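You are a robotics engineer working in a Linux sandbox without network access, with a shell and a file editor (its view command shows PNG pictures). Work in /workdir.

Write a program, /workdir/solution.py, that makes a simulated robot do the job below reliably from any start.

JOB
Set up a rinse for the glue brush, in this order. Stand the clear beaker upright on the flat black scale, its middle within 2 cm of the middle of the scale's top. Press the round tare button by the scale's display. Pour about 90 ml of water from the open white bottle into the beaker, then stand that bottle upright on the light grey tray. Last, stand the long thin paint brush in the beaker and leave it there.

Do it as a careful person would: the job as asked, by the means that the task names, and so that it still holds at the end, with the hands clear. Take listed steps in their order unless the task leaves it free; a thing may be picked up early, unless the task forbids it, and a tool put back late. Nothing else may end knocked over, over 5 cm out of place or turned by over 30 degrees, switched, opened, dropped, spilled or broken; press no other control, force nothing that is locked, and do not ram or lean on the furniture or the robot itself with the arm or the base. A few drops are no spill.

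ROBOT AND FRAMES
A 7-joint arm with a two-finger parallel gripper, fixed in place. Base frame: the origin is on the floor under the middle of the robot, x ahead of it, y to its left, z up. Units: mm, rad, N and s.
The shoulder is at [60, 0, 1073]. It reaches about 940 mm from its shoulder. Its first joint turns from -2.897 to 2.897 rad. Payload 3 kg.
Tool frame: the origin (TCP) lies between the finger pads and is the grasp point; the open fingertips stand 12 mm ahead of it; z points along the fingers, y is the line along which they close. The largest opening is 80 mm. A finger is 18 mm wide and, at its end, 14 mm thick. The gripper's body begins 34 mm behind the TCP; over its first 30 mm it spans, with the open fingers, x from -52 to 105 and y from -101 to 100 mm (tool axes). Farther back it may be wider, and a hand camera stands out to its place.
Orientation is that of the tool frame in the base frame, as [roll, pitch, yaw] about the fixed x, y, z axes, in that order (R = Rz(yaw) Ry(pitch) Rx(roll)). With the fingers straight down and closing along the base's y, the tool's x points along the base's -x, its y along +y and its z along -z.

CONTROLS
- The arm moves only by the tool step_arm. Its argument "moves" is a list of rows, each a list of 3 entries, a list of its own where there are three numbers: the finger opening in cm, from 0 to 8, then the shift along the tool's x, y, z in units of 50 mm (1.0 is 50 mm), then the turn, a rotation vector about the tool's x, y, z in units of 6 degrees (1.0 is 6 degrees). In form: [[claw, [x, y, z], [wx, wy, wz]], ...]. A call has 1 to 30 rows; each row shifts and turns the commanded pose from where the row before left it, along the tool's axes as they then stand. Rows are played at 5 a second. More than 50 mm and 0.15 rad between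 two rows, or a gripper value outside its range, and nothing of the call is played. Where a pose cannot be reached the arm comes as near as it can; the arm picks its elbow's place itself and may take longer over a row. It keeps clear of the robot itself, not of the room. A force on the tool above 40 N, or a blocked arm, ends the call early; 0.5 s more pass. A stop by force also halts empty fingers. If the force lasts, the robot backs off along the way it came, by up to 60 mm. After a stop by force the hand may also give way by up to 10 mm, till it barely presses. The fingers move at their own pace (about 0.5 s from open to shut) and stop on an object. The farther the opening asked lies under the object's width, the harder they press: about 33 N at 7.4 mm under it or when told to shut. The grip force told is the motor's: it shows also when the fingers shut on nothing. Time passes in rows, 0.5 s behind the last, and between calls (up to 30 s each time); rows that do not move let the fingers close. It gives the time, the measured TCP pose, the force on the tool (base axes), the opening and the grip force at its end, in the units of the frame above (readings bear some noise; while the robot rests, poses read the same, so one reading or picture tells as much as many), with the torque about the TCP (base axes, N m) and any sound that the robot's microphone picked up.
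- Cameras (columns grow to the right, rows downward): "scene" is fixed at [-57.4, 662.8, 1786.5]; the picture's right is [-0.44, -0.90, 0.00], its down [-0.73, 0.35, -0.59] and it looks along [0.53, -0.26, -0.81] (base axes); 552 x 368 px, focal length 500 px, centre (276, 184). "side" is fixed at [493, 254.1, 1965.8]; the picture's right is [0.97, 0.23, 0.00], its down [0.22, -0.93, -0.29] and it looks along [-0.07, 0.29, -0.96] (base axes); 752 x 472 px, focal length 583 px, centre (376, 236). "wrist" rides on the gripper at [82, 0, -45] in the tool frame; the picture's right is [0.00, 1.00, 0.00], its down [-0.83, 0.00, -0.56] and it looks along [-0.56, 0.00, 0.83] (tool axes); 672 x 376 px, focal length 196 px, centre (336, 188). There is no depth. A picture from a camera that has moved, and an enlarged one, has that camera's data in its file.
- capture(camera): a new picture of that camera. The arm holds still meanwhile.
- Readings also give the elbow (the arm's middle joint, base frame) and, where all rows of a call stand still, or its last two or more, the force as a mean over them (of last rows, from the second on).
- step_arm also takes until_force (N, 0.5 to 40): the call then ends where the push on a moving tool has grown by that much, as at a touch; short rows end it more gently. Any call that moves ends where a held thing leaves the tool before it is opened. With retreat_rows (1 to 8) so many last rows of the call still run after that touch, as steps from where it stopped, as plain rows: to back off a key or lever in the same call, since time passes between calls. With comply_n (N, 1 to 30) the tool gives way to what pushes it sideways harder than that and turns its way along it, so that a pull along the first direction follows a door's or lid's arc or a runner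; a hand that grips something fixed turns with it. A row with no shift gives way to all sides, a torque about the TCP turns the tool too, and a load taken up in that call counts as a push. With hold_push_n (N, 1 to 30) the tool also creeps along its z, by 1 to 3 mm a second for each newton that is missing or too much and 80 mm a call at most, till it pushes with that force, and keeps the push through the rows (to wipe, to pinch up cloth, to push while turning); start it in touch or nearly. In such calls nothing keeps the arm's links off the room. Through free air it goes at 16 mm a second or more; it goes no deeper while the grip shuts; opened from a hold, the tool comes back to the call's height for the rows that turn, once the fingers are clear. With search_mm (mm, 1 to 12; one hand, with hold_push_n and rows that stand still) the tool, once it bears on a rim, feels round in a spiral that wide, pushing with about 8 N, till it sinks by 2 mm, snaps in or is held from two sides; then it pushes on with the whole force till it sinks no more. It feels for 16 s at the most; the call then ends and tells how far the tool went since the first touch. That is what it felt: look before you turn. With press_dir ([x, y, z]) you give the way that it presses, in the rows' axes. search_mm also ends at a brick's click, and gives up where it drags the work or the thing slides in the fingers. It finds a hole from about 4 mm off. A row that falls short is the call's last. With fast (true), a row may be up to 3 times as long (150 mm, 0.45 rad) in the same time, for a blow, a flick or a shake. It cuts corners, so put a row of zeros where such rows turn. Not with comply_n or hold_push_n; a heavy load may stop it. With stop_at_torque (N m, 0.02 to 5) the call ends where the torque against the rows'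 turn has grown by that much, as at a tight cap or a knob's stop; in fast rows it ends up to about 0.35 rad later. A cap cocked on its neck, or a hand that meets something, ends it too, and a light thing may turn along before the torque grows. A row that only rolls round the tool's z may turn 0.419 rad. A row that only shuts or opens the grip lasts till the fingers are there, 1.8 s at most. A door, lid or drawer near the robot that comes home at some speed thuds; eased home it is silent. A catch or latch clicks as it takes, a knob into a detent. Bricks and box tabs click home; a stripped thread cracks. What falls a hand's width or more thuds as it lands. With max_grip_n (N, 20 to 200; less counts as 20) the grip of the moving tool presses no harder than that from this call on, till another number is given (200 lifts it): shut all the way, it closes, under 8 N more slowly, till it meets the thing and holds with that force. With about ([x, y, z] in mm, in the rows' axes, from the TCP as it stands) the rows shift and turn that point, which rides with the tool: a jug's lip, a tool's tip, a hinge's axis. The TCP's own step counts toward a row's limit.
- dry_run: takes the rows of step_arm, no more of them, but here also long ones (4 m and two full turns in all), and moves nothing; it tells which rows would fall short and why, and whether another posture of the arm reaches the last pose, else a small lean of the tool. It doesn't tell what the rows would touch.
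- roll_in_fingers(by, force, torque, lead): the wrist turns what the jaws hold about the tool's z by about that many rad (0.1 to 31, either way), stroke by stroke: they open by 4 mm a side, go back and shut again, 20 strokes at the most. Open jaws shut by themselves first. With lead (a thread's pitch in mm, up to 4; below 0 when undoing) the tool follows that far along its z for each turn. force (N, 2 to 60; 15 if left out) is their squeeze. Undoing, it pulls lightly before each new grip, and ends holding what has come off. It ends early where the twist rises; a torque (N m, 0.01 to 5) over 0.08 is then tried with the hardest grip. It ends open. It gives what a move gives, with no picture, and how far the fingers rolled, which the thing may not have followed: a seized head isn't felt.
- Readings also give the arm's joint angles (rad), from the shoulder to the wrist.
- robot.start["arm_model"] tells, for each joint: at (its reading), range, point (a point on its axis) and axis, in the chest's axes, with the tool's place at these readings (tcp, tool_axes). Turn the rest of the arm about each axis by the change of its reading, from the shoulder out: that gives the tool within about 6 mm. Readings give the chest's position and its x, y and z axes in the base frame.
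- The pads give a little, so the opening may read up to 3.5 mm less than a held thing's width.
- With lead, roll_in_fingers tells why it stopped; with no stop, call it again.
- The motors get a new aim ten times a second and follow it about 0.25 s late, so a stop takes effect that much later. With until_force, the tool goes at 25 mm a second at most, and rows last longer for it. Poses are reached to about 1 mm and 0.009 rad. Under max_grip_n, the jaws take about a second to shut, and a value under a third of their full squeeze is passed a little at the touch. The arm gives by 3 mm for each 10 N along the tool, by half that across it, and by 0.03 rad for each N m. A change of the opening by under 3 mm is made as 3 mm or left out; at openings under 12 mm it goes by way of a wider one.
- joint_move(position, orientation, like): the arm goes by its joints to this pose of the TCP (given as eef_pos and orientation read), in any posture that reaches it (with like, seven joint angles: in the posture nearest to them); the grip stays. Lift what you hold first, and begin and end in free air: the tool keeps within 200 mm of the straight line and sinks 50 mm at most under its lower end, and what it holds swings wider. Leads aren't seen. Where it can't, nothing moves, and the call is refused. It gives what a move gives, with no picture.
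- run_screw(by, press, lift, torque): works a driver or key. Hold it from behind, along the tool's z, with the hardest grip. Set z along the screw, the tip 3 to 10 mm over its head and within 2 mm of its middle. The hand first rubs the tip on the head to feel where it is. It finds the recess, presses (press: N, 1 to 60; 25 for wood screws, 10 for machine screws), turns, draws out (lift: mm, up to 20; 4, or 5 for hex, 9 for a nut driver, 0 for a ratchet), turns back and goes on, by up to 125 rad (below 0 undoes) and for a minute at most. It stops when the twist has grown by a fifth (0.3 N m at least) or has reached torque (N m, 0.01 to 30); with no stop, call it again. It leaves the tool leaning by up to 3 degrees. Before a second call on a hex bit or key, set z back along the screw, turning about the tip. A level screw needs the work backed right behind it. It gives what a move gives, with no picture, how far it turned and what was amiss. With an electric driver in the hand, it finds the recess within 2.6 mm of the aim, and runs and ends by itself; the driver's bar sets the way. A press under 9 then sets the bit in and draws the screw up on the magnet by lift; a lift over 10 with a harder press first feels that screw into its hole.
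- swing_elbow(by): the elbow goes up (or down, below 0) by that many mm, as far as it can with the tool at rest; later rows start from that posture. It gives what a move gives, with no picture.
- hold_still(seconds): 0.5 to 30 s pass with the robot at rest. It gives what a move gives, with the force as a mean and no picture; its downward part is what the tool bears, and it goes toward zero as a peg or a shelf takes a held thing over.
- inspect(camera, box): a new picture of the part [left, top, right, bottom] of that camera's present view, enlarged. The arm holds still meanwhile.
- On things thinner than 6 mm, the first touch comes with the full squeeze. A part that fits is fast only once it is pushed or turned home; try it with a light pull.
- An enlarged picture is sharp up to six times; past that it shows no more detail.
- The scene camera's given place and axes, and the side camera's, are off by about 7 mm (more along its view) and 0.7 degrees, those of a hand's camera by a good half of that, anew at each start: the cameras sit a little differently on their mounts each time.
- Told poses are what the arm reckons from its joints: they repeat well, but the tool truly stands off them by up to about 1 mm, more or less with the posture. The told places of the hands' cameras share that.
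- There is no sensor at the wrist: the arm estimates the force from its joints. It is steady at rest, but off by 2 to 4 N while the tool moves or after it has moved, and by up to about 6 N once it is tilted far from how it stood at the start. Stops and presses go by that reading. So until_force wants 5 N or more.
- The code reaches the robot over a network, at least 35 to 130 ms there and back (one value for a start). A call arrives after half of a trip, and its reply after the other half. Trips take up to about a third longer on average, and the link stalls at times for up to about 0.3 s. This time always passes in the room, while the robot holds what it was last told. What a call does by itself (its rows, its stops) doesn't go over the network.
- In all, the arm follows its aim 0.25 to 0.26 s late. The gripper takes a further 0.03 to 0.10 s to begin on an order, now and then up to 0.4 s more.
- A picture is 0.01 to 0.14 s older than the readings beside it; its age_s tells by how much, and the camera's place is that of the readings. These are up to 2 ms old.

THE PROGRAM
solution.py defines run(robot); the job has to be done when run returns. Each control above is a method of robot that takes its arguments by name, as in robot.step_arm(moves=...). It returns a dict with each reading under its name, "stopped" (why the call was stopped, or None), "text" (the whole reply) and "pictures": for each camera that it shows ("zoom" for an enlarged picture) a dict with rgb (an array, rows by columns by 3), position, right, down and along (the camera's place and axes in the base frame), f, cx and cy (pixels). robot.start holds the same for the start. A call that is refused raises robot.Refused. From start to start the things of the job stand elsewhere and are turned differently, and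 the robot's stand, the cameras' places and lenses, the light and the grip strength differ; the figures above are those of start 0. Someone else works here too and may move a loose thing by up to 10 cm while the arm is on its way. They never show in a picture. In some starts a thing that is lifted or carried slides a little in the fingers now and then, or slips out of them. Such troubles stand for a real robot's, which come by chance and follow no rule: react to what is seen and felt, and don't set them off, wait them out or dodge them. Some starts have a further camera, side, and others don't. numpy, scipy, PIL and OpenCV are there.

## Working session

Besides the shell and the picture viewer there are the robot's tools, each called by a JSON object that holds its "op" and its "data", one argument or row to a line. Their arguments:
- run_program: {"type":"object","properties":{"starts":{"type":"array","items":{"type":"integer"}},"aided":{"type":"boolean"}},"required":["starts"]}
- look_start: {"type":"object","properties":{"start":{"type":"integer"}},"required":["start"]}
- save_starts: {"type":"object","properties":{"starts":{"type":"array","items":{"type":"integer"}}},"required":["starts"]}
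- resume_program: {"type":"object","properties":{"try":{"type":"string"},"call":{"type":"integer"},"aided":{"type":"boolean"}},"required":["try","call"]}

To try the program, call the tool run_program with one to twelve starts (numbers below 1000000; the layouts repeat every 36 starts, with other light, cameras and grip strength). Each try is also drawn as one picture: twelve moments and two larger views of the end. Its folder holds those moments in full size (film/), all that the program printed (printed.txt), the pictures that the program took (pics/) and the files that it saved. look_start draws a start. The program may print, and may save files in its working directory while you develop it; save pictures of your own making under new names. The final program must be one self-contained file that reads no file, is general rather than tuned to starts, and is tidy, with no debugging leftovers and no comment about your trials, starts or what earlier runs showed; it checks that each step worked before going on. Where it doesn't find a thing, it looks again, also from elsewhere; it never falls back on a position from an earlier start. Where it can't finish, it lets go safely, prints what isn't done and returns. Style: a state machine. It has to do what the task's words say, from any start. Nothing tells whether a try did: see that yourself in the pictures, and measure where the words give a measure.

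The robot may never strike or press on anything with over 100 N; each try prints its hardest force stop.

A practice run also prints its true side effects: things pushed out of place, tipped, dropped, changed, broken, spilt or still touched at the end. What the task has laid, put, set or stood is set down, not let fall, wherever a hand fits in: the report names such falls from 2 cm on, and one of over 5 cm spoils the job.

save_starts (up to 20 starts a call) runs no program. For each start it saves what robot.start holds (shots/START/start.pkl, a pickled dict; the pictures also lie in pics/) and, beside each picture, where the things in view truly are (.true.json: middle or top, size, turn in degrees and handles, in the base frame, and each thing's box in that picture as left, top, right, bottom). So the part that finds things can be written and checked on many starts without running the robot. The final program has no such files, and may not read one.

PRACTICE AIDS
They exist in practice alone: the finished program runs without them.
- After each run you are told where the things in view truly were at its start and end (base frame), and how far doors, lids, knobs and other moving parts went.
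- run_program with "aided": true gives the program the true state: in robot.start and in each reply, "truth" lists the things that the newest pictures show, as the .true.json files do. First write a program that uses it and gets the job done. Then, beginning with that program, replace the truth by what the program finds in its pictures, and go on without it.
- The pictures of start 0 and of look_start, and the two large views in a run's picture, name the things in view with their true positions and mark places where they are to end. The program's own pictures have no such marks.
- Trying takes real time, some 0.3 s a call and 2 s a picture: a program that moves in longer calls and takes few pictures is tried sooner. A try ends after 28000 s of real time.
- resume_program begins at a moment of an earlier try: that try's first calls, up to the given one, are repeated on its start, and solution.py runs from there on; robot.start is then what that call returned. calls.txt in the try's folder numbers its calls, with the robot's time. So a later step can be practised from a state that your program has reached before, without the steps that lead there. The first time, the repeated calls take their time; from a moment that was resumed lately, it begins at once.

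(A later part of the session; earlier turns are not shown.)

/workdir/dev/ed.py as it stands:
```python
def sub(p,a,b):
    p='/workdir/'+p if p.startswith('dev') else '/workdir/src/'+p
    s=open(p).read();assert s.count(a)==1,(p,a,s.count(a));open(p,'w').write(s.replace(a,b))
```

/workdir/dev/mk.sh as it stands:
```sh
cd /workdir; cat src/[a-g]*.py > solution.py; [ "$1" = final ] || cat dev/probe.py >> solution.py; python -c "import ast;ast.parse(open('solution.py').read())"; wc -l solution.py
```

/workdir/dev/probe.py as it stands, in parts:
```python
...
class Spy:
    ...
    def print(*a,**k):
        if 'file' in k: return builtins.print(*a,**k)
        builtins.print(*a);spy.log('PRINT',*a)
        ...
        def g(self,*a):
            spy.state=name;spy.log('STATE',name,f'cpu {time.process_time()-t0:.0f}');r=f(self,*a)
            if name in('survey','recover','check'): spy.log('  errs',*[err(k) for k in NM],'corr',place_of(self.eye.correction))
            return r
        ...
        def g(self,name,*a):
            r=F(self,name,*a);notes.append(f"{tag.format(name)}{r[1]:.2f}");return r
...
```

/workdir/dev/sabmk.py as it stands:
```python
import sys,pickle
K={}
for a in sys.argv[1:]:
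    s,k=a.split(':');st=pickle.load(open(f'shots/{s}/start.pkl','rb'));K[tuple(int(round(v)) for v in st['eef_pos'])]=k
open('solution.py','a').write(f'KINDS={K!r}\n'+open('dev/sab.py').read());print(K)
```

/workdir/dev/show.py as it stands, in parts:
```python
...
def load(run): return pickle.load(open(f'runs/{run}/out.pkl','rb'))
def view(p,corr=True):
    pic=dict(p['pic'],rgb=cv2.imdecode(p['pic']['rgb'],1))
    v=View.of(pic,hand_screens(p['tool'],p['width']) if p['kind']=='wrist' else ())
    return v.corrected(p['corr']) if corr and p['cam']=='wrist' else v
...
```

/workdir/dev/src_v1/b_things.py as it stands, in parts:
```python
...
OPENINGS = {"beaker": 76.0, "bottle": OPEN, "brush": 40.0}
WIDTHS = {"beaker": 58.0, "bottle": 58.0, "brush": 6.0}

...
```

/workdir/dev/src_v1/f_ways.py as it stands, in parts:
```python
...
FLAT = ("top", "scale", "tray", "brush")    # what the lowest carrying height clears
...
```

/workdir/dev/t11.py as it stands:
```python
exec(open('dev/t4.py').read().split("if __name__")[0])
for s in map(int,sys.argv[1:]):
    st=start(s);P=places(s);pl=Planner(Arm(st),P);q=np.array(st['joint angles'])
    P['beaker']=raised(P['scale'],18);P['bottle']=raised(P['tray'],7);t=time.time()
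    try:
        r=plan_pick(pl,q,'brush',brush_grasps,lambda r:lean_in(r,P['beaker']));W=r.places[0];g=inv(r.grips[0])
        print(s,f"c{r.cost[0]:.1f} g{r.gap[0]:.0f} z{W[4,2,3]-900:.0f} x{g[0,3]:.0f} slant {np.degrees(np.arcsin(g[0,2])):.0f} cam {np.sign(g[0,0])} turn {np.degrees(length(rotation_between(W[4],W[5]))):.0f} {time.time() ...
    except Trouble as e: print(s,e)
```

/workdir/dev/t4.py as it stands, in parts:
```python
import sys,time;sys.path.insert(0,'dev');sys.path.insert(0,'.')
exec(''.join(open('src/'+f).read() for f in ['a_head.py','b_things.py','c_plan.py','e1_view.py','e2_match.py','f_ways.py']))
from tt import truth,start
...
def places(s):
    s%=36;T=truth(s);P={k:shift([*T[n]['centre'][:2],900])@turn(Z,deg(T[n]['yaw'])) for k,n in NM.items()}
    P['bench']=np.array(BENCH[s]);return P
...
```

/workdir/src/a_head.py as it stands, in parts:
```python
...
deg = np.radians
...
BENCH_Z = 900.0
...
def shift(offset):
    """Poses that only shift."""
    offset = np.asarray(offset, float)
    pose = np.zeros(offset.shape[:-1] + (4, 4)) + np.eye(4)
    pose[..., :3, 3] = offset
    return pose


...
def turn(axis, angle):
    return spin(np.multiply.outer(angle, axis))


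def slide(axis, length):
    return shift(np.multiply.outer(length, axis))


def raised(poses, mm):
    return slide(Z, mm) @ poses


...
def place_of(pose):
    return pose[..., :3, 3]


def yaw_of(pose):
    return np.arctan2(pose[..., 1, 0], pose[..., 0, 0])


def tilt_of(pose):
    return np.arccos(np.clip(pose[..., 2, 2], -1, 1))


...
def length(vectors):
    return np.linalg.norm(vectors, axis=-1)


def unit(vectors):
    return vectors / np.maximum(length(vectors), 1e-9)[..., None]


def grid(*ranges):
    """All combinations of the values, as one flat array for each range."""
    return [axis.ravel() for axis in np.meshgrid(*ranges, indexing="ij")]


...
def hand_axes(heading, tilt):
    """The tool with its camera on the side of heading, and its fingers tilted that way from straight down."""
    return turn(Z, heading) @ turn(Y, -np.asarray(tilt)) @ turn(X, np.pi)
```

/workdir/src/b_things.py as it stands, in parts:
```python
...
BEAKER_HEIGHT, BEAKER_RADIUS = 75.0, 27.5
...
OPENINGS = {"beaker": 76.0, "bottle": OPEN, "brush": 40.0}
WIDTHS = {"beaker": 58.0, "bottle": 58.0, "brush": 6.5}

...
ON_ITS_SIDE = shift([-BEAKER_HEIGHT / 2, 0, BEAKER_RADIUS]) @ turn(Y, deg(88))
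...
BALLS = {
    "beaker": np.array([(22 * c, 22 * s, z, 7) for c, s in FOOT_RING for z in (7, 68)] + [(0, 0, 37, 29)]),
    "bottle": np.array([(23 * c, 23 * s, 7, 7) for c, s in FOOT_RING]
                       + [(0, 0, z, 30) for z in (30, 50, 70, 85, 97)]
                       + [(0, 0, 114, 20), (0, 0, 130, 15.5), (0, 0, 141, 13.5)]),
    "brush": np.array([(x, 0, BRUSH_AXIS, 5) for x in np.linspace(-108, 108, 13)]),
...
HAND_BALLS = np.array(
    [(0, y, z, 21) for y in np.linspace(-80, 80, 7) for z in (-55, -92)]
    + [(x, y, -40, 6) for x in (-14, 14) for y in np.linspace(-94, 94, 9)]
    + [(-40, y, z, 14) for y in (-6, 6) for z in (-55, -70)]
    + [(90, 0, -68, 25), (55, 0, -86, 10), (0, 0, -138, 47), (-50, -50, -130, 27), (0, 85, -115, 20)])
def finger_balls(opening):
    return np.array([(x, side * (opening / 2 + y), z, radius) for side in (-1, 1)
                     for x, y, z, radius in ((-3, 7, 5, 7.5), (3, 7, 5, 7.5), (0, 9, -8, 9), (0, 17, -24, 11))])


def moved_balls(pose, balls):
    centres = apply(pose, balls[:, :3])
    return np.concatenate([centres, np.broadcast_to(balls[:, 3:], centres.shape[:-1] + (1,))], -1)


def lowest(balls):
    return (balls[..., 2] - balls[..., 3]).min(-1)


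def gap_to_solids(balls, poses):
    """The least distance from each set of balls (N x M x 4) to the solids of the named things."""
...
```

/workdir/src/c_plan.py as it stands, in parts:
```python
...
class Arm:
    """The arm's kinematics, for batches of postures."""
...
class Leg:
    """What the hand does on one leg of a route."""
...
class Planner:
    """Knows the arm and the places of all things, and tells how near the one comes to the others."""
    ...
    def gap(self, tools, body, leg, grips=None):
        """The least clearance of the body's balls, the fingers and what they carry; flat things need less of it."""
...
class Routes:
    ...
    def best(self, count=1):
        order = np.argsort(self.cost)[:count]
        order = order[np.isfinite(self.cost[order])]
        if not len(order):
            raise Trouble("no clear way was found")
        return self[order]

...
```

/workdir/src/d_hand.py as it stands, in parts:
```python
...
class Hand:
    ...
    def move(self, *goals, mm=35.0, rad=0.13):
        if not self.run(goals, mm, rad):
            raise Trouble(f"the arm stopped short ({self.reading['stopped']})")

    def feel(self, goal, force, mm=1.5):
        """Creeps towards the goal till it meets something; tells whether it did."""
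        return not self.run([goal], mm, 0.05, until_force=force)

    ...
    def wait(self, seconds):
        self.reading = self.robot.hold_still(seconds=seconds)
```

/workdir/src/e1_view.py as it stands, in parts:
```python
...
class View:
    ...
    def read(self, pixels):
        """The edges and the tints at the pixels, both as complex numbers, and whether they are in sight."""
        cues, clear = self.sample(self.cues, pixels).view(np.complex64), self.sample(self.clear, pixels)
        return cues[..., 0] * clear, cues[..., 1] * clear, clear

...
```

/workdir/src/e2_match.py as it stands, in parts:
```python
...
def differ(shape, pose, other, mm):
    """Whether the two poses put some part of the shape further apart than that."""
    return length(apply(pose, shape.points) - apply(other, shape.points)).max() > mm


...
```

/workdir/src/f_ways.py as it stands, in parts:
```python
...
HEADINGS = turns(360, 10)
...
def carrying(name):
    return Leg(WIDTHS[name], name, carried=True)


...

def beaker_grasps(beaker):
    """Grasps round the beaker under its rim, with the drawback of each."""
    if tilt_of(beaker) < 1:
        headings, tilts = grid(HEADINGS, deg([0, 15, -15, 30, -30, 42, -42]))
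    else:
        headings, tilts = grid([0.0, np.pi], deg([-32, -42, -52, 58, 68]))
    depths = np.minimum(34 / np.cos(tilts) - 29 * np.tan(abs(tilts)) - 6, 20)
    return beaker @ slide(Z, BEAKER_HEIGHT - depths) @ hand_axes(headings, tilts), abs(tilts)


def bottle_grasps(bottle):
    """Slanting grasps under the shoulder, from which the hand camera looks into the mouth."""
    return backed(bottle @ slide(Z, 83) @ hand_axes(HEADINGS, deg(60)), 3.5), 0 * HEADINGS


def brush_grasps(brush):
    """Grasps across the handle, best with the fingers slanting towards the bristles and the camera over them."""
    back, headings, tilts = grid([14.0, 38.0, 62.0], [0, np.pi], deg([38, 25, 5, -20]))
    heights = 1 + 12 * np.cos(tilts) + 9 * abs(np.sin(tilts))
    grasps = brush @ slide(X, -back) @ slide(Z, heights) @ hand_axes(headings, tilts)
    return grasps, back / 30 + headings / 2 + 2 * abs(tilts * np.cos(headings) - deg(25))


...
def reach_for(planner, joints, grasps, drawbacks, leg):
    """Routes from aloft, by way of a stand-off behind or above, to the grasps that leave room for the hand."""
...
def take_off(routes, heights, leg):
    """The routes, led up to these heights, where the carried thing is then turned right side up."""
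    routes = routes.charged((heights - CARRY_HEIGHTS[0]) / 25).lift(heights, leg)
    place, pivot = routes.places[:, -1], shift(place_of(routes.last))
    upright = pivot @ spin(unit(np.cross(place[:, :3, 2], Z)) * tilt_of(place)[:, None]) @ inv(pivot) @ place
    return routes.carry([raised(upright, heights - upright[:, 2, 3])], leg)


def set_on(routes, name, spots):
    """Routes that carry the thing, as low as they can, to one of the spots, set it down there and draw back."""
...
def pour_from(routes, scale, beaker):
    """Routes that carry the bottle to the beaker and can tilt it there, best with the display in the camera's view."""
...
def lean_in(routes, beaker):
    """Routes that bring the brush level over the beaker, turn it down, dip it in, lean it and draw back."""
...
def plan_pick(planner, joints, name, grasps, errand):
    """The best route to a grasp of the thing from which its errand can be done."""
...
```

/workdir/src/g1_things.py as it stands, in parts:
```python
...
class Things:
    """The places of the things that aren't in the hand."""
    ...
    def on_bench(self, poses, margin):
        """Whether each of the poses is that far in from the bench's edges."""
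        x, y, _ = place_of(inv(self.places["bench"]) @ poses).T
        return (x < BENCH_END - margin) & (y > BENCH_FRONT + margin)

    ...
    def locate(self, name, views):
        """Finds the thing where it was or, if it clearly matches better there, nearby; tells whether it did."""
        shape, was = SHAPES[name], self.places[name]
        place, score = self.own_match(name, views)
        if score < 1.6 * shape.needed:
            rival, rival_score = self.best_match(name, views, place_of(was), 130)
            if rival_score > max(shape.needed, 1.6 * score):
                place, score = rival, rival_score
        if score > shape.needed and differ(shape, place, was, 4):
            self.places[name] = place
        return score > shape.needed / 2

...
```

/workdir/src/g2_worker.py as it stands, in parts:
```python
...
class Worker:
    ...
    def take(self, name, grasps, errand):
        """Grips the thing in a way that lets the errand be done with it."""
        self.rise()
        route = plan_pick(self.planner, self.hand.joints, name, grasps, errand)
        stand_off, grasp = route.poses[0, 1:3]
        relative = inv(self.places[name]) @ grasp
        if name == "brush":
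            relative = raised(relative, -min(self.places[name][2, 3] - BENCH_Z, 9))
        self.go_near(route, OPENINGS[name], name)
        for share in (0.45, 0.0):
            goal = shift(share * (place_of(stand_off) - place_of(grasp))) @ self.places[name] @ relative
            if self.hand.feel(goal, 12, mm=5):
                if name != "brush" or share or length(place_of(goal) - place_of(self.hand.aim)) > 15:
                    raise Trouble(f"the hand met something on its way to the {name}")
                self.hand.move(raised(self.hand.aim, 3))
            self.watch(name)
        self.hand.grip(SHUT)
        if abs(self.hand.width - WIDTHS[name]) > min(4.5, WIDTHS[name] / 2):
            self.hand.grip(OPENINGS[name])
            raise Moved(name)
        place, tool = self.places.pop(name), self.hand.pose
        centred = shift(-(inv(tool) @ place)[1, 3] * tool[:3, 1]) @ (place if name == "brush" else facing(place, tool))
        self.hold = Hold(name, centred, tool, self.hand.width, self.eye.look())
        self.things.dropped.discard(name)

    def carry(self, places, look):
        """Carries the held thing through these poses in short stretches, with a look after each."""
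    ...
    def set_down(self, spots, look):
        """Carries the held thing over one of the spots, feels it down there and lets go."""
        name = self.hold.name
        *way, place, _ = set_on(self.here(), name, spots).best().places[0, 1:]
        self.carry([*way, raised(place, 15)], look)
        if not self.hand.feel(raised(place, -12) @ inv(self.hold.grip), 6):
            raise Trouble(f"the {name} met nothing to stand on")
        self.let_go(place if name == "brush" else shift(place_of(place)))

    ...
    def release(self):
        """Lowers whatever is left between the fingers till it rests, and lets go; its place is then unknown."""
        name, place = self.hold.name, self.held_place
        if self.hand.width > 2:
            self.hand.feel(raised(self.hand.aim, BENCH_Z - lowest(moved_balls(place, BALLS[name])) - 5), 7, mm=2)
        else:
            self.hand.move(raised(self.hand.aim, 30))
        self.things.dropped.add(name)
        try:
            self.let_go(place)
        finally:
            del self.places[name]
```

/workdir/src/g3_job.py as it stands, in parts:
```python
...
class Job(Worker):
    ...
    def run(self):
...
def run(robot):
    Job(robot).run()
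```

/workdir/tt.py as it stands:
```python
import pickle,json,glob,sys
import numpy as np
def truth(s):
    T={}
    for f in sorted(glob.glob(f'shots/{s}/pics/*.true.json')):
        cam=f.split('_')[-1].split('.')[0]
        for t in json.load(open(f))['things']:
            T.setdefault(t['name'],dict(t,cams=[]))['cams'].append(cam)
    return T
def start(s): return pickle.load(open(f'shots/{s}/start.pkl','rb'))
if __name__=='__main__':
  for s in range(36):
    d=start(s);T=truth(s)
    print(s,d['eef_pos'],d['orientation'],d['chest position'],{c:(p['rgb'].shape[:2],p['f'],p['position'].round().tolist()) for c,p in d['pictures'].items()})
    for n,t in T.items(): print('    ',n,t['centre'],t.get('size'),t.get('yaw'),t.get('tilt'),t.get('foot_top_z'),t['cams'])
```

```bash
cd /workdir && cat > /tmp/e3.py <<'E'
exec(open('dev/ed.py').read())
sub('g2_worker.py','''        name, place = self.hold.name, self.held_place
        if self.hand.width > 2:
            self.hand.feel(raised(self.hand.aim, BENCH_Z - lowest(moved_balls(place, BALLS[name])) - 5), 7, mm=2)
        else:
            self.hand.move(raised(self.hand.aim, 30))
''','''        name, place = self.hold.name, self.held_place
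        self.hand.wait(1.0)
        if self.hand.width > 2:
            self.hand.feel(raised(self.hand.aim, BENCH_Z - lowest(moved_balls(place, BALLS[name])) - 5), 7, mm=2)
        else:
            self.hand.run([raised(self.hand.aim, 40)], 20, 0.13)
''')
sub('g2_worker.py','''        self.carry([*way, raised(place, 15)], look)
''','''        self.carry([*way, raised(place, min(35, way[-1][2, 3] - place[2, 3]))], look)
''')
E
python /tmp/e3.py; cat > dev/t14.py <<'E'
"""planning after random nudges"""
exec(open('dev/t4.py').read().split("if __name__")[0])
exec(open('src/g1_things.py').read())
which,seed,N=sys.argv[1],int(sys.argv[2]),int(sys.argv[3]);rng=np.random.default_rng(seed);bad=0
for i in range(N):
    s=int(rng.integers(36));st=start(s);P=places(s);pl=Planner(Arm(st),P);q=np.array(st['joint angles']);th=Things();th.places=P
    spot=raised(P['scale'],18);tray=raised(P['tray'],7)
    if which!='beaker': P['beaker']=spot
    if which=='brush': P['bottle']=tray
    was=P.pop(which)
    while True:
        a,d=rng.uniform(0,6.3),rng.uniform(40,100);new=shift([d*np.cos(a),d*np.sin(a),0])@was@turn(Z,rng.uniform(-.3,.3))
        if th.on_bench(new[None],40)[0] and gap_to_solids(moved_balls(new[None],BALLS[which]),P)[0]>6: break
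    free=gap_to_solids(moved_balls(new[None],BALLS[which]),P)[0];P[which]=new
    def bot(r):
        r=pour_from(r,P['scale'],P['beaker']);return set_on(r[np.argsort(r.cost)[:8]],'bottle',tray[None])
    gs,on=dict(beaker=(beaker_grasps,lambda r:set_on(r,'beaker',spot[None])),bottle=(bottle_grasps,bot),brush=(brush_grasps,lambda r:lean_in(r,P['beaker'])))[which];t=time.time()
    try:
        r=plan_pick(pl,q,which,gs,on)
        if r.gap[0]<8: print(s,which,place_of(new),f'free {free:.0f} gap {r.gap[0]:.0f} {time.time()-t:.0f}s',flush=True)
    except Trouble as e: bad+=1;print(s,which,place_of(new),f'yaw {np.degrees(yaw_of(new)):.0f} free {free:.0f} FAIL',e,flush=True)
print(which,bad,'of',N)
E
(timeout 560 python dev/t14.py brush 0 60 > /tmp/a.txt & (timeout 280 python dev/t14.py beaker 0 40; timeout 280 python dev/t14.py bottle 0 40) > /tmp/b.txt; wait); cat /tmp/a.txt /tmp/b.txt
```

```text
12 brush [343.5 434.7 900. ] free 22 gap 2 0s
19 brush [225.  416.3 900. ] free 29 gap 1 5s
21 brush [198.  433.3 900. ] yaw -31 free 20 FAIL there is no clear way to take the brush
32 brush [424.5 508.9 900. ] free 42 gap 1 5s
35 brush [216.1 596.7 900. ] yaw 135 free 37 FAIL there is no room for the hand at the brush
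19 brush [257.4 451.1 900. ] free 12 gap 7 3s
brush 2 of 60
```

```bash
cd /workdir && cat > /tmp/e4.py <<'E'
exec(open('dev/ed.py').read())
sub('f_ways.py','grid([14.0, 38.0, 62.0], [0, np.pi], deg([38, 25, 5, -20]))','grid([14.0, 38.0, 62.0, 80.0], [0, np.pi], deg([55, 38, 25, 5, -20, -40]))')
E
python /tmp/e4.py; (timeout 560 python dev/t14.py brush 0 60 > /tmp/a.txt & timeout 560 python dev/t14.py brush 1 60 > /tmp/b.txt; wait); cat /tmp/a.txt /tmp/b.txt
```

```text
21 brush [198.  433.3 900. ] free 20 gap 4 1s
32 brush [424.5 508.9 900. ] free 42 gap 1 4s
19 brush [257.4 451.1 900. ] free 12 gap 7 6s
brush 0 of 60
2 brush [185.1 531.2 900. ] yaw -51 free 60 FAIL there is no clear way to take the brush
brush 1 of 60
```

```bash
cd /workdir && (python dev/t11.py $(seq 0 17) > /tmp/a.txt & python dev/t11.py $(seq 18 35) > /tmp/b.txt; wait); cat /tmp/a.txt /tmp/b.txt | paste - - ; sh dev/mk.sh; python dev/sabmk.py 1:AF 4:BF 13:C 28:A
```

```text
0 c4.6 g33 z70 x-14 slant 25 cam 1.0 turn 17 3s	1 c9.8 g25 z180 x-14 slant 25 cam 1.0 turn 30 3s
2 c4.6 g33 z70 x-14 slant 25 cam 1.0 turn 8 5s	3 c9.6 g25 z180 x-14 slant 25 cam 1.0 turn 24 2s
4 c9.0 g35 z180 x-14 slant 25 cam 1.0 turn 60 3s	5 c10.7 g25 z180 x-14 slant 25 cam 1.0 turn 99 2s
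6 c5.1 g33 z70 x-14 slant 25 cam 1.0 turn 15 3s	7 c10.5 g24 z180 x-38 slant 25 cam 1.0 turn 115 2s
8 c9.7 g25 z180 x-14 slant 25 cam 1.0 turn 5 4s	9 c15.2 g16 z180 x-38 slant -25 cam -1.0 turn 10 6s
10 c9.7 g25 z180 x-14 slant 25 cam 1.0 turn 19 3s	11 c11.1 g25 z180 x-14 slant 25 cam 1.0 turn 161 3s
12 c9.9 g25 z180 x-14 slant 25 cam 1.0 turn 12 3s	13 c9.5 g25 z180 x-14 slant 25 cam 1.0 turn 105 3s
14 c13.8 g16 z180 x-14 slant -5 cam -1.0 turn 9 2s	15 c10.3 g35 z180 x-14 slant 25 cam 1.0 turn 134 2s
16 c4.3 g33 z70 x-14 slant 25 cam 1.0 turn 75 3s	17 c10.8 g19 z180 x-14 slant 5 cam 1.0 turn 48 3s
18 c6.1 g18 z70 x-14 slant 25 cam 1.0 turn 136 4s	19 c4.6 g29 z70 x-14 slant 25 cam 1.0 turn 70 5s
20 c9.7 g25 z180 x-14 slant 25 cam 1.0 turn 1 3s	21 c11.1 g32 z180 x-62 slant 25 cam 1.0 turn 35 3s
22 c9.3 g25 z180 x-14 slant 25 cam 1.0 turn 27 3s	23 c5.1 g33 z70 x-14 slant 25 cam 1.0 turn 28 4s
24 c11.6 g23 z180 x-14 slant 20 cam -1.0 turn 17 3s	25 c6.4 g16 z70 x-14 slant 25 cam 1.0 turn 10 5s
26 c4.5 g33 z70 x-14 slant 25 cam 1.0 turn 54 4s	27 c15.3 g16 z180 x-38 slant -25 cam -1.0 turn 1 2s
28 c7.5 g15 z70 x-14 slant 25 cam 1.0 turn 94 4s	29 c6.5 g28 z70 x-62 slant 25 cam 1.0 turn 91 4s
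30 c6.9 g19 z70 x-14 slant 5 cam 1.0 turn 25 4s	31 c10.5 g21 z180 x-14 slant 25 cam 1.0 turn 20 3s
32 c12.1 g16 z70 x-38 slant -25 cam -1.0 turn 76 8s	33 c4.5 g33 z70 x-14 slant 25 cam 1.0 turn 23 2s
34 c10.3 g26 z180 x-14 slant 25 cam 1.0 turn 77 3s	35 c5.3 g23 z70 x-14 slant 25 cam 1.0 turn 7 3s
1749 solution.py
{(371, 96, 1307): 'AF', (536, -47, 1244): 'BF', (86, 501, 1315): 'C', (242, 464, 1262): 'A'}
```

{"op": "run_program", "data": {
  "starts": [1,4,13,28],
  "aided": true
}}

```text
start 1: the program ran to its end; ended at 220 s after 104 calls; force stops 0; side effects: beaker tipped; picture: runs/020_start1/film.png
truly, at the start (base frame, mm): beaker middle [437.0, 286.0, 938.0], turned 18.0 degrees; bench scale middle [667.0, 343.0, 909.0], turned -12.0 degrees; bench scale tare button middle [703.0, 248.0, 919.0], slid to -0.0 (shut 0.0, open 2.0); rinse water bottle middle [499.0, 199.0, 974.0], turned 9.0 degrees; parts tray middle [335.0, 530.0, 905.0], turned 96.0 degrees; small paint brush middle [58.0, 614.0, 905.0], turned 150.0 degrees; lid middle [552.0, 127.0, 908.0], turned -45.0 degrees
truly, at the end (base frame, mm): beaker middle [522.0, 333.0, 929.0], turned -46.0 degrees; bench scale middle [667.0, 343.0, 909.0], turned -12.0 degrees; bench scale tare button middle [703.0, 248.0, 919.0], slid to -0.0 (shut 0.0, open 2.0); rinse water bottle middle [499.0, 199.0, 974.0], turned 9.0 degrees; parts tray middle [335.0, 530.0, 905.0], turned 96.0 degrees; small paint brush middle [58.0, 614.0, 905.0], turned 150.0 degrees; lid middle [552.0, 127.0, 908.0], turned -45.0 degrees; purple start button middle [622.0, 608.0, 1015.0], slid to -0.0 (shut 0.0, open 3.0); cure time dial middle [559.0, 672.0, 1019.0], turned to 0.0 degrees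 (shut 0.0, open 110.0); curing drawer middle [584.0, 633.0, 927.0], slid to 0.0 (shut 0.0, open 115.0)
truly, parts that move: bench scale tare button slides from 0 (shut) to 2 (open) mm: -0 at the start, -0 to -0 on the way, -0 at the end; purple start button slides from 0 (shut) to 3 (open) mm: -0 at the start, -0 to -0 on the way, -0 at the end; cure time dial turns from 0 (shut) to 110 (open) degrees: 0 at the start, 0 to 0 on the way, 0 at the end; curing drawer slides from 0 (shut) to 115 (open) mm: 0 at the start, 0 to 0 on the way, 0 at the end; red emergency stop button slides from 0 (shut) to 6 (open) mm: 0 at the start, 0 to 0 on the way, 0 at the end; main switch turns from 0 (shut) to 90 (open) degrees: 90 at the start, 90 to 90 on the way, 90 at the end; conveyor switch turns from 0 (shut) to 70 (open) degrees: 0 at the start, 0 to 0 on the way, 0 at the end; blue reset button slides from 0 (shut) to 3 (open) mm: -0 at the start, -0 to -0 on the way, -0 at the end
place_beaker: sabotage
take_beaker: there is no clear way to take the beaker
take_beaker: there is no clear way to take the beaker
take_beaker: there is no clear way to take the beaker
take_beaker: there is no clear way to take the beaker
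take_beaker: there is no clear way to take the beaker
take_beaker: there is no clear way to take the beaker
not done: the beaker on the scale, the tare, the water, the bottle on the tray, the brush in the beaker

start 4: the program ran to its end; ended at 219 s after 109 calls; force stops 0; side effects: beaker tipped; beaker was dropped, not set down; picture: runs/020_start4/film.png
truly, at the start (base frame, mm): beaker middle [582.0, 453.0, 938.0], turned -14.0 degrees; bench scale middle [702.0, 291.0, 909.0], turned -62.0 degrees; bench scale tare button middle [653.0, 201.0, 919.0], slid to -0.0 (shut 0.0, open 2.0); rinse water bottle middle [433.0, 252.0, 974.0], turned -142.0 degrees; parts tray middle [185.0, 484.0, 905.0], turned 95.0 degrees; small paint brush middle [71.0, 644.0, 905.0], turned 0.0 degrees; lid middle [552.0, 127.0, 908.0], turned -45.0 degrees
truly, at the end (base frame, mm): beaker middle [620.0, 419.0, 929.0], turned 25.0 degrees; bench scale middle [702.0, 291.0, 909.0], turned -62.0 degrees; bench scale tare button middle [653.0, 201.0, 919.0], slid to -0.0 (shut 0.0, open 2.0); rinse water bottle middle [433.0, 252.0, 974.0], turned -142.0 degrees; parts tray middle [185.0, 484.0, 905.0], turned 95.0 degrees; small paint brush middle [71.0, 644.0, 905.0], turned 0.0 degrees; lid middle [552.0, 127.0, 908.0], turned -45.0 degrees; purple start button middle [622.0, 608.0, 1015.0], slid to -0.0 (shut 0.0, open 3.0)
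truly, parts that move: bench scale tare button slides from 0 (shut) to 2 (open) mm: -0 at the start, -0 to -0 on the way, -0 at the end; purple start button slides from 0 (shut) to 3 (open) mm: -0 at the start, -0 to -0 on the way, -0 at the end; cure time dial turns from 0 (shut) to 110 (open) degrees: 0 at the start, 0 to 0 on the way, 0 at the end; curing drawer slides from 0 (shut) to 115 (open) mm: 0 at the start, 0 to 0 on the way, 0 at the end; red emergency stop button slides from 0 (shut) to 6 (open) mm: 0 at the start, 0 to 0 on the way, 0 at the end; main switch turns from 0 (shut) to 90 (open) degrees: 90 at the start, 90 to 90 on the way, 90 at the end; conveyor switch turns from 0 (shut) to 70 (open) degrees: 0 at the start, 0 to 0 on the way, 0 at the end; blue reset button slides from 0 (shut) to 3 (open) mm: -0 at the start, -0 to -0 on the way, -0 at the end
place_beaker: sabotage
take_beaker: there is no room for the hand at the beaker
take_beaker: there is no room for the hand at the beaker
take_beaker: there is no room for the hand at the beaker
take_beaker: there is no room for the hand at the beaker
take_beaker: there is no room for the hand at the beaker
take_beaker: there is no room for the hand at the beaker
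not done: the beaker on the scale, the tare, the water, the bottle on the tray, the brush in the beaker

start 13: the program ran to its end; ended at 424 s after 323 calls; force stops 0; side effects: brush was dropped, not set down; picture: runs/020_start13/film.png
truly, at the start (base frame, mm): beaker middle [567.0, 567.0, 938.0], turned 40.0 degrees; bench scale middle [749.0, 264.0, 909.0], turned -2.0 degrees; bench scale tare button middle [800.0, 176.0, 919.0], slid to -0.0 (shut 0.0, open 2.0); rinse water bottle middle [384.0, 486.0, 974.0], turned -27.0 degrees; parts tray middle [307.0, 593.0, 905.0], turned 95.0 degrees; small paint brush middle [126.0, 629.0, 905.0], turned -145.0 degrees
truly, at the end (base frame, mm): beaker middle [748.0, 264.0, 956.0], turned 0.0 degrees; bench scale middle [749.0, 264.0, 909.0], turned -2.0 degrees; bench scale tare button middle [800.0, 176.0, 919.0], slid to -0.0 (shut 0.0, open 2.0); rinse water bottle middle [306.0, 592.0, 981.0], turned -7.0 degrees; parts tray middle [307.0, 593.0, 905.0], turned 95.0 degrees; small paint brush middle [685.0, 278.0, 922.0], turned 123.0 degrees; lid middle [622.0, 128.0, 908.0], turned -45.0 degrees
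truly, parts that move: bench scale tare button slides from 0 (shut) to 2 (open) mm: -0 at the start, -0 to 1.5 on the way, -0 at the end; purple start button slides from 0 (shut) to 3 (open) mm: -0 at the start, -0 to -0 on the way, -0 at the end; red emergency stop button slides from 0 (shut) to 6 (open) mm: 0 at the start, 0 to 0 on the way, 0 at the end; cure time dial turns from 0 (shut) to 110 (open) degrees: 0 at the start, 0 to 0 on the way, 0 at the end; main switch turns from 0 (shut) to 90 (open) degrees: 90 at the start, 90 to 90 on the way, 90 at the end; curing drawer slides from 0 (shut) to 115 (open) mm: -0 at the start, -0 to -0 on the way, -0 at the end; conveyor switch turns from 0 (shut) to 70 (open) degrees: 0 at the start, 0 to 0 on the way, 0 at the end; blue reset button slides from 0 (shut) to 3 (open) mm: -0 at the start, -0 to -0 on the way, -0 at the end
poured 90.9 g
place_brush: sabotage
take_brush: there is no clear way to take the brush
take_brush: there is no clear way to take the brush
take_brush: there is no clear way to take the brush
take_brush: there is no clear way to take the brush
take_brush: there is no clear way to take the brush
take_brush: there is no clear way to take the brush
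not done: the brush in the beaker

start 28: the program ran to its end; ended at 364 s after 302 calls; force stops 0; side effects: none; picture: runs/020_start28/film.png
truly, at the start (base frame, mm): beaker middle [377.0, 667.0, 938.0], turned -1.0 degrees; bench scale middle [569.0, 402.0, 909.0], turned -46.0 degrees; bench scale tare button middle [545.0, 303.0, 919.0], slid to -0.0 (shut 0.0, open 2.0); rinse water bottle middle [482.0, 225.0, 974.0], turned 12.0 degrees; parts tray middle [181.0, 404.0, 905.0], turned 34.0 degrees; small paint brush middle [87.0, 605.0, 905.0], turned 64.0 degrees; red emergency stop button middle [250.0, 667.0, 965.0], slid to 0.0 (shut 0.0, open 6.0); main switch middle [298.0, 701.0, 954.0], turned to 90.0 degrees (shut 0.0, open 90.0); cure time dial middle [488.0, 672.0, 1019.0], turned to 0.0 degrees (shut 0.0, open 110.0); blue reset button middle [197.0, 727.0, 950.0], slid to -0.0 (shut 0.0, open 3.0); conveyor switch middle [256.0, 744.0, 954.0], turned to 0.0 degrees (shut 0.0, open 70.0); purple start button middle [552.0, 608.0, 1015.0], slid to -0.0 (shut 0.0, open 3.0); black camera button middle [161.0, 762.0, 950.0], slid to -0.0 (shut 0.0, open 3.0); transfer switch middle [214.0, 786.0, 954.0], turned to 0.0 degrees (shut 0.0, open 70.0)
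truly, at the end (base frame, mm): beaker middle [571.0, 401.0, 956.0], turned -93.0 degrees; bench scale middle [569.0, 402.0, 909.0], turned -46.0 degrees; bench scale tare button middle [545.0, 303.0, 919.0], slid to -0.0 (shut 0.0, open 2.0); rinse water bottle middle [181.0, 404.0, 981.0], turned 62.0 degrees; parts tray middle [181.0, 404.0, 905.0], turned 34.0 degrees; small paint brush middle [540.0, 418.0, 1018.0], turned -32.0 degrees; purple start button middle [552.0, 608.0, 1015.0], slid to -0.0 (shut 0.0, open 3.0); cure time dial middle [488.0, 672.0, 1019.0], turned to 0.0 degrees (shut 0.0, open 110.0); lid middle [481.0, 127.0, 908.0], turned -45.0 degrees; curing drawer middle [513.0, 633.0, 927.0], slid to 0.0 (shut 0.0, open 115.0)
truly, parts that move: bench scale tare button slides from 0 (shut) to 2 (open) mm: -0 at the start, -0 to 1.5 on the way, -0 at the end; red emergency stop button slides from 0 (shut) to 6 (open) mm: 0 at the start, 0 to 0 on the way, 0 at the end; main switch turns from 0 (shut) to 90 (open) degrees: 90 at the start, 90 to 90 on the way, 90 at the end; cure time dial turns from 0 (shut) to 110 (open) degrees: 0 at the start, 0 to 0 on the way, 0 at the end; blue reset button slides from 0 (shut) to 3 (open) mm: -0 at the start, -0 to -0 on the way, -0 at the end; conveyor switch turns from 0 (shut) to 70 (open) degrees: 0 at the start, 0 to 0 on the way, 0 at the end; purple start button slides from 0 (shut) to 3 (open) mm: -0 at the start, -0 to -0 on the way, -0 at the end; black camera button slides from 0 (shut) to 3 (open) mm: -0 at the start, -0 to -0 on the way, -0 at the end
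place_beaker: sabotage
poured 89.5 g
all done
```

```bash
cd /workdir && cat > dev/t15.py <<'E'
"""planning for a beaker that has fallen off the scale's edge"""
exec(open('dev/t4.py').read().split("if __name__")[0])
exec(open('src/g1_things.py').read())
def cases(seed,N):
    rng=np.random.default_rng(seed)
    for i in range(N):
        s=int(rng.integers(36));P=places(s);th=Things();th.places=P;was=P.pop('beaker')
        d=unit(place_of(was)-place_of(P['scale']));a0=np.arctan2(d[1],d[0])
        while True:
            new=shift(place_of(P['scale'])+d*rng.uniform(110,220)+np.r_[rng.uniform(-40,40,2),0])@turn(Z,a0+rng.normal(0,.7) if rng.random()<.7 else rng.uniform(0,6.3))@ON_ITS_SIDE
            if th.on_bench(new[None],40)[0] and gap_to_solids(moved_balls(new[None],BALLS['beaker']),P)[0]>0: break
        P['beaker']=new;yield s,P,th
if __name__=='__main__':
    TT=eval(sys.argv[2]);ok=0;N=24
    def gs(beaker):
        headings,tilts=grid([0.0,np.pi],deg(TT));depths=np.minimum(34/np.cos(tilts)-29*np.tan(abs(tilts))-6,20)
        return beaker@slide(Z,BEAKER_HEIGHT-depths)@hand_axes(headings,tilts),abs(tilts)
    for s,P,th in cases(int(sys.argv[1]),N):
        st=start(s);pl=Planner(Arm(st),P);q=np.array(st['joint angles']);t=time.time();B=P['beaker']
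        rel=np.degrees(np.arctan2(B[1,2],B[0,2])-np.arctan2(B[1,3],B[0,3]-60));rel=(rel+180)%360-180
        try:
            r=plan_pick(pl,q,'beaker',gs,lambda r:set_on(r,'beaker',raised(P['scale'],18)[None]));ok+=1;g=inv(r.grips[0])
            print(s,f'rel {rel:.0f} gap {r.gap[0]:.0f} tilt {np.degrees(np.arccos(-g[2,2])):.0f} cam {np.sign(g[2,0])} {time.time()-t:.0f}s',flush=True)
        except Trouble as e: print(s,f'rel {rel:.0f} FAIL',e,flush=True)
    print(ok,'of',N)
E
(timeout 560 python dev/t15.py 0 "[-32,-42,-52,58,68]" > /tmp/a.txt & timeout 560 python dev/t15.py 0 "[-32,-42,-52,-62,45,58,68,76,84]" > /tmp/b.txt; wait); paste /tmp/a.txt /tmp/b.txt | sed 's/there is no//g' | column -t -s$'\t'
```

```text
bash: column: command not found
```

```bash
cd /workdir && paste /tmp/a.txt /tmp/b.txt | sed 's/there is no//g; s/ to take the beaker//g; s/ for the hand at the beaker//g'
```

```text
30 rel -72 gap 12 tilt 52 cam -1.0 2s	30 rel -72 gap 12 tilt 52 cam -1.0 3s
22 rel -108 gap 15 tilt 68 cam 1.0 2s	22 rel -108 gap 16 tilt 76 cam 1.0 2s
24 rel 98 FAIL  room	24 rel 98 FAIL  room
0 rel 134 FAIL  clear way	0 rel 134 FAIL  clear way
0 rel -57 FAIL  room	0 rel -57 FAIL  room
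24 rel 118 FAIL  room	24 rel 118 FAIL  room
20 rel -66 gap 10 tilt 52 cam -1.0 3s	20 rel -66 gap 10 tilt 52 cam -1.0 4s
25 rel 47 gap 12 tilt 52 cam -1.0 2s	25 rel 47 gap 12 tilt 52 cam -1.0 2s
24 rel 141 gap 17 tilt 68 cam 1.0 1s	24 rel 141 gap 16 tilt 76 cam 1.0 3s
12 rel 6 FAIL  room	12 rel 6 FAIL  room
18 rel 119 FAIL  room	18 rel 119 FAIL  room
22 rel 143 gap 25 tilt 42 cam -1.0 3s	22 rel 143 gap 25 tilt 42 cam -1.0 2s
14 rel -146 FAIL  clear way	14 rel -146 FAIL  clear way
17 rel 65 FAIL  room	17 rel 65 FAIL  room
27 rel 136 FAIL  room	27 rel 136 FAIL  room
29 rel 131 FAIL  room	29 rel 131 FAIL  room
11 rel -46 gap 11 tilt 52 cam -1.0 3s	11 rel -46 gap 11 tilt 52 cam -1.0 4s
3 rel 67 FAIL  room	3 rel 67 FAIL  room
23 rel -144 FAIL  clear way	23 rel -144 FAIL  clear way
20 rel -128 gap 7 tilt 68 cam 1.0 2s	20 rel -128 gap 7 tilt 68 cam 1.0 2s
24 rel 175 FAIL  room	24 rel 175 FAIL  room
22 rel 114 gap 31 tilt 68 cam 1.0 2s	22 rel 114 gap 31 tilt 68 cam 1.0 3s
9 rel 69 gap 2 tilt 52 cam -1.0 1s	9 rel 69 gap 2 tilt 52 cam -1.0 1s
7 rel 99 FAIL  room	7 rel 99 gap 3 tilt 76 cam 1.0 2s
10 of 24	11 of 24
```

```bash
cd /workdir && sed -i 's/return beaker@slide(Z,BEAKER_HEIGHT-depths)@hand_axes(headings,tilts),abs(tilts)/return raised(beaker@slide(Z,BEAKER_HEIGHT-depths)@hand_axes(headings,tilts),float(sys.argv[3])),abs(tilts)/' dev/t15.py && (timeout 560 python dev/t15.py 0 "[-32,-42,-52,-62,58,68,78]" 8 > /tmp/a.txt & timeout 560 python dev/t15.py 0 "[-32,-42,-52,-62,58,68,78]" 12 > /tmp/b.txt; wait); paste /tmp/a.txt /tmp/b.txt | sed 's/there is no//g; s/ to take the beaker//g; s/ for the hand at the beaker//g'
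cat > dev/t16.py <<'E'
exec(open('dev/t15.py').read().split("if __name__")[0])
for s,P,th in cases(0,24):
    B=P['beaker'];g=raised(B@slide(Z,55)@hand_axes(np.array([0,0,np.pi,np.pi]),deg([68,-60,68,-60])),8);g=g[g[:,2,2]<0]
    print(s,{k:(gap_to_solids(moved_balls(g,HAND_BALLS),{k:v}).max().round(),gap_to_solids(moved_balls(g,finger_balls(76)),{k:v}).max().round()) for k,v in P.items() if k!='beaker' and min(gap_to_solids(moved_balls(g,np.vstack([HAND_BALLS,finger_balls(76)])),{k:v}))<3})
E
python dev/t16.py | sed 's/np.float64//g'
```

```text
30 rel -72 gap 16 tilt 52 cam -1.0 3s	30 rel -72 gap 18 tilt 42 cam -1.0 3s
22 rel -108 gap 16 tilt 68 cam 1.0 2s	22 rel -108 gap 17 tilt 68 cam 1.0 2s
24 rel 98 FAIL  room	24 rel 98 FAIL  room
0 rel 134 FAIL  clear way	0 rel 134 FAIL  clear way
0 rel -57 FAIL  room	0 rel -57 FAIL  room
24 rel 118 FAIL  room	24 rel 118 FAIL  room
20 rel -66 gap 14 tilt 42 cam -1.0 4s	20 rel -66 gap 14 tilt 42 cam -1.0 4s
25 rel 47 gap 16 tilt 42 cam -1.0 3s	25 rel 47 gap 19 tilt 42 cam -1.0 2s
24 rel 141 gap 18 tilt 68 cam 1.0 3s	24 rel 141 gap 19 tilt 68 cam 1.0 3s
12 rel 6 FAIL  room	12 rel 6 FAIL  room
18 rel 119 FAIL  room	18 rel 119 FAIL  room
22 rel 143 gap 27 tilt 58 cam 1.0 2s	22 rel 143 gap 31 tilt 58 cam 1.0 2s
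14 rel -146 FAIL  clear way	14 rel -146 FAIL  clear way
17 rel 65 FAIL  room	17 rel 65 FAIL  room
27 rel 136 FAIL  room	27 rel 136 FAIL  room
29 rel 131 FAIL  room	29 rel 131 FAIL  room
11 rel -46 gap 12 tilt 42 cam -1.0 3s	11 rel -46 gap 12 tilt 42 cam -1.0 3s
3 rel 67 FAIL  room	3 rel 67 FAIL  room
23 rel -144 FAIL  clear way	23 rel -144 FAIL  clear way
20 rel -128 gap 8 tilt 68 cam 1.0 2s	20 rel -128 gap 9 tilt 68 cam 1.0 2s
24 rel 175 FAIL  room	24 rel 175 FAIL  room
22 rel 114 gap 31 tilt 68 cam 1.0 3s	22 rel 114 gap 31 tilt 68 cam 1.0 3s
9 rel 69 gap 3 tilt 52 cam -1.0 2s	9 rel 69 gap 3 tilt 52 cam -1.0 2s
7 rel 99 gap 4 tilt 68 cam 1.0 1s	7 rel 99 gap 4 tilt 68 cam 1.0 2s
11 of 24	11 of 24Traceback (most recent call last):
  File "/workdir/dev/t16.py", line 1, in <module>
    exec(open('dev/t15.py').read().split("if __name__")[0])
    ~~~~^^^^^^^^^^^^^^^^^^^^^^^^^^^^^^^^^^^^^^^^^^^^^^^^^^^
  File "<string>", line 2
    exec(open('dev/t4.py').read().split("
                                        ^
SyntaxError: unterminated string literal (detected at line 2)
```

```bash
cd /workdir && sed -i '1s/.*/exec(open("dev\/t15.py").read().split("\\nif __name__")[0])/' dev/t16.py && python dev/t16.py | sed 's/np.float64//g'
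```

```text
30 {}
22 {}
24 {'bottle': ((-28.0), (25.0))}
0 {}
0 {'bench': ((-21.0), (6.0))}
24 {'bottle': ((-12.0), (75.0))}
20 {}
25 {}
24 {}
12 {'bench': ((-9.0), (47.0))}
18 {'bench': ((-11.0), (-9.0))}
22 {}
14 {}
17 {'bench': ((-13.0), (19.0))}
27 {'bottle': ((-16.0), (5.0))}
29 {'bottle': ((-20.0), (-2.0))}
11 {}
3 {'bench': ((-17.0), (-5.0))}
23 {}
20 {}
24 {'bottle': ((-12.0), (22.0))}
22 {}
9 {}
7 {}
```

```bash
cd /workdir && cat > /tmp/e5.py <<'E'
exec(open('dev/ed.py').read())
s=open('src/f_ways.py').read()
a=s.index('def beaker_grasps');b=s.index('def bottle_grasps')
s=s[:a]+'''def beaker_grasps(beaker):
    """Grasps round the beaker under its rim, with the drawback of each; if it is lying, a little over its axis."""
    lying = tilt_of(beaker) > 1
    if lying:
        headings, tilts = grid([0.0, np.pi], deg([-32, -42, -52, 58, 68]))
    else:
        headings, tilts = grid(HEADINGS, deg([0, 15, -15, 30, -30, 42, -42]))
    depths = np.minimum(34 / np.cos(tilts) - 29 * np.tan(abs(tilts)) - 6, 20)
    return raised(beaker @ slide(Z, BEAKER_HEIGHT - depths) @ hand_axes(headings, tilts), 5 * lying), abs(tilts)


'''+s[b:]
open('src/f_ways.py','w').write(s)
E
python /tmp/e5.py; cat > dev/t17.py <<'E'
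exec(open('dev/t4.py').read().split("if __name__")[0])
p=pickle.load(open('runs/020_start13/out.pkl','rb'))[-1];P=p['places'];st=start(13);pl=Planner(Arm(st),P);q=np.array(st['joint angles'])
print({k:(place_of(v),round(np.degrees(yaw_of(v)))) for k,v in P.items()})
leg=Leg(40,'brush',touches=('top',*FLAT));g,d=brush_grasps(P['brush']);gap=pl.gap(g,moved_balls(g,HAND_BALLS),leg)
print(gap.reshape(4,2,6))
r=reach_for(pl,q,g,d,leg);print(len(r),np.isfinite(r.effort).sum(),(r.gap>1).sum(),np.isfinite(r.cost).sum())
r=r.best(24);e=lean_in(r,P['beaker']);print(np.isfinite(e.effort).sum(),e.gap.max())
l=take_off(r,np.full(len(r),970.),carrying('brush'));print(l.gap,l.effort)
E
python dev/t17.py
```

```text
{'bench': (array([390.5, 666.9, 900. ]), -45), 'scale': (array([749.5, 263.1, 900. ]), -3), 'tray': (array([307.7, 592.6, 900. ]), 95), 'beaker': (array([749.5, 263.1, 918. ]), 0), 'bottle': (array([310.2, 585.1, 907. ]), 0), 'brush': (array([684. , 274.6, 918. ]), 121)}
[[[-21.  -21.  -21.  -21.   -5.6  -4. ]
  [ -4.3  -4.   -3.5 -16.3 -21.  -21. ]]

 [[-11.5 -21.  -21.  -21.  -21.  -11. ]
  [-11.  -11.3 -21.  -21.  -21.  -21. ]]

 [[ -7.5  -7.6  -9.7 -21.  -21.  -21. ]
  [-21.  -21.  -21.  -21.  -13.8  -7.5]]

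 [[ -0.9   1.    1.5  -9.8 -21.  -21. ]
  [-21.  -21.  -21.  -19.3   0.9   1. ]]]
12 12 12 12
216 1.5325088500976562
[1.5 1.5 1.5 1.5 1.5 1.5 1.  1.  1.  1.  1.  1. ] [4.9 5.  5.1 5.2 5.3 5.4 5.3 5.3 5.5 5.5 5.5 5.8]
```

```bash
cd /workdir && cat > /tmp/e6.py <<'E'
exec(open('dev/ed.py').read())
sub('f_ways.py','grid([14.0, 38.0, 62.0, 80.0], [0','grid([14.0, 38.0, 62.0, 80.0, 96.0], [0')
sub('b_things.py','"brush": 6.5}','"brush": 6.0}')
sub('g2_worker.py','min(4.5, WIDTHS[name] / 2)','min(4.5, 0.6 * WIDTHS[name])')
sub('g1_things.py','''        if score > shape.needed and differ(shape, place, was, 4):
''','''        distance = min(length(place_of(was) - place_of(view.pose)) for view in views)
        if score > shape.needed and differ(shape, place, was, 4 * max(1, distance / 350) ** 2):
''')
E
python /tmp/e6.py; sed -i 's/reshape(4,2,6)/reshape(5,2,6)[4]/' dev/t17.py; python dev/t17.py; sed -i 's/deg(48)/deg(62)/' dev/sab.py;  sh dev/mk.sh; python dev/sabmk.py 22:AF 25:AC 13:C 11:A; grep -n "look_round" -A4 src/g2_worker.py | head
```

```text
{'bench': (array([390.5, 666.9, 900. ]), -45), 'scale': (array([749.5, 263.1, 900. ]), -3), 'tray': (array([307.7, 592.6, 900. ]), 95), 'beaker': (array([749.5, 263.1, 918. ]), 0), 'bottle': (array([310.2, 585.1, 907. ]), 0), 'brush': (array([684. , 274.6, 918. ]), 121)}
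[[  5.4  14.7  15.3   5.9 -17.4 -21. ]
 [-21.  -21.  -21.   -3.4  12.    3.2]]
48 45 48 45
424 15.282718658447266
[15.3 15.3 15.3 15.3 15.3 15.3 14.7 14.7 14.7 14.7 14.7 14.7 12.  12.  12.  12.   5.9  5.9  5.9  5.9  5.9  5.9  5.4  5.4] [5.5 5.6 5.7 5.7 5.8 5.9 5.9 6.  6.1 6.1 6.2 6.3 7.9 8.  8.2 8.3 5.8 6.1 6.2 6.5 6.7 7.  6.7 6.8]
1751 solution.py
{(184, 468, 1237): 'AF', (435, -192, 1315): 'AC', (86, 501, 1315): 'C', (555, 8, 1287): 'A'}
41:    def look_round(self, point):
42-        """Views of the point from several sides."""
43-        return [view.corrected(self.eye.correction) for heading, tilt in ((70, 15), (0, 5), (-70, 15))
44-                for view in self.look_down(point, deg(heading), deg(tilt))]
45-
```

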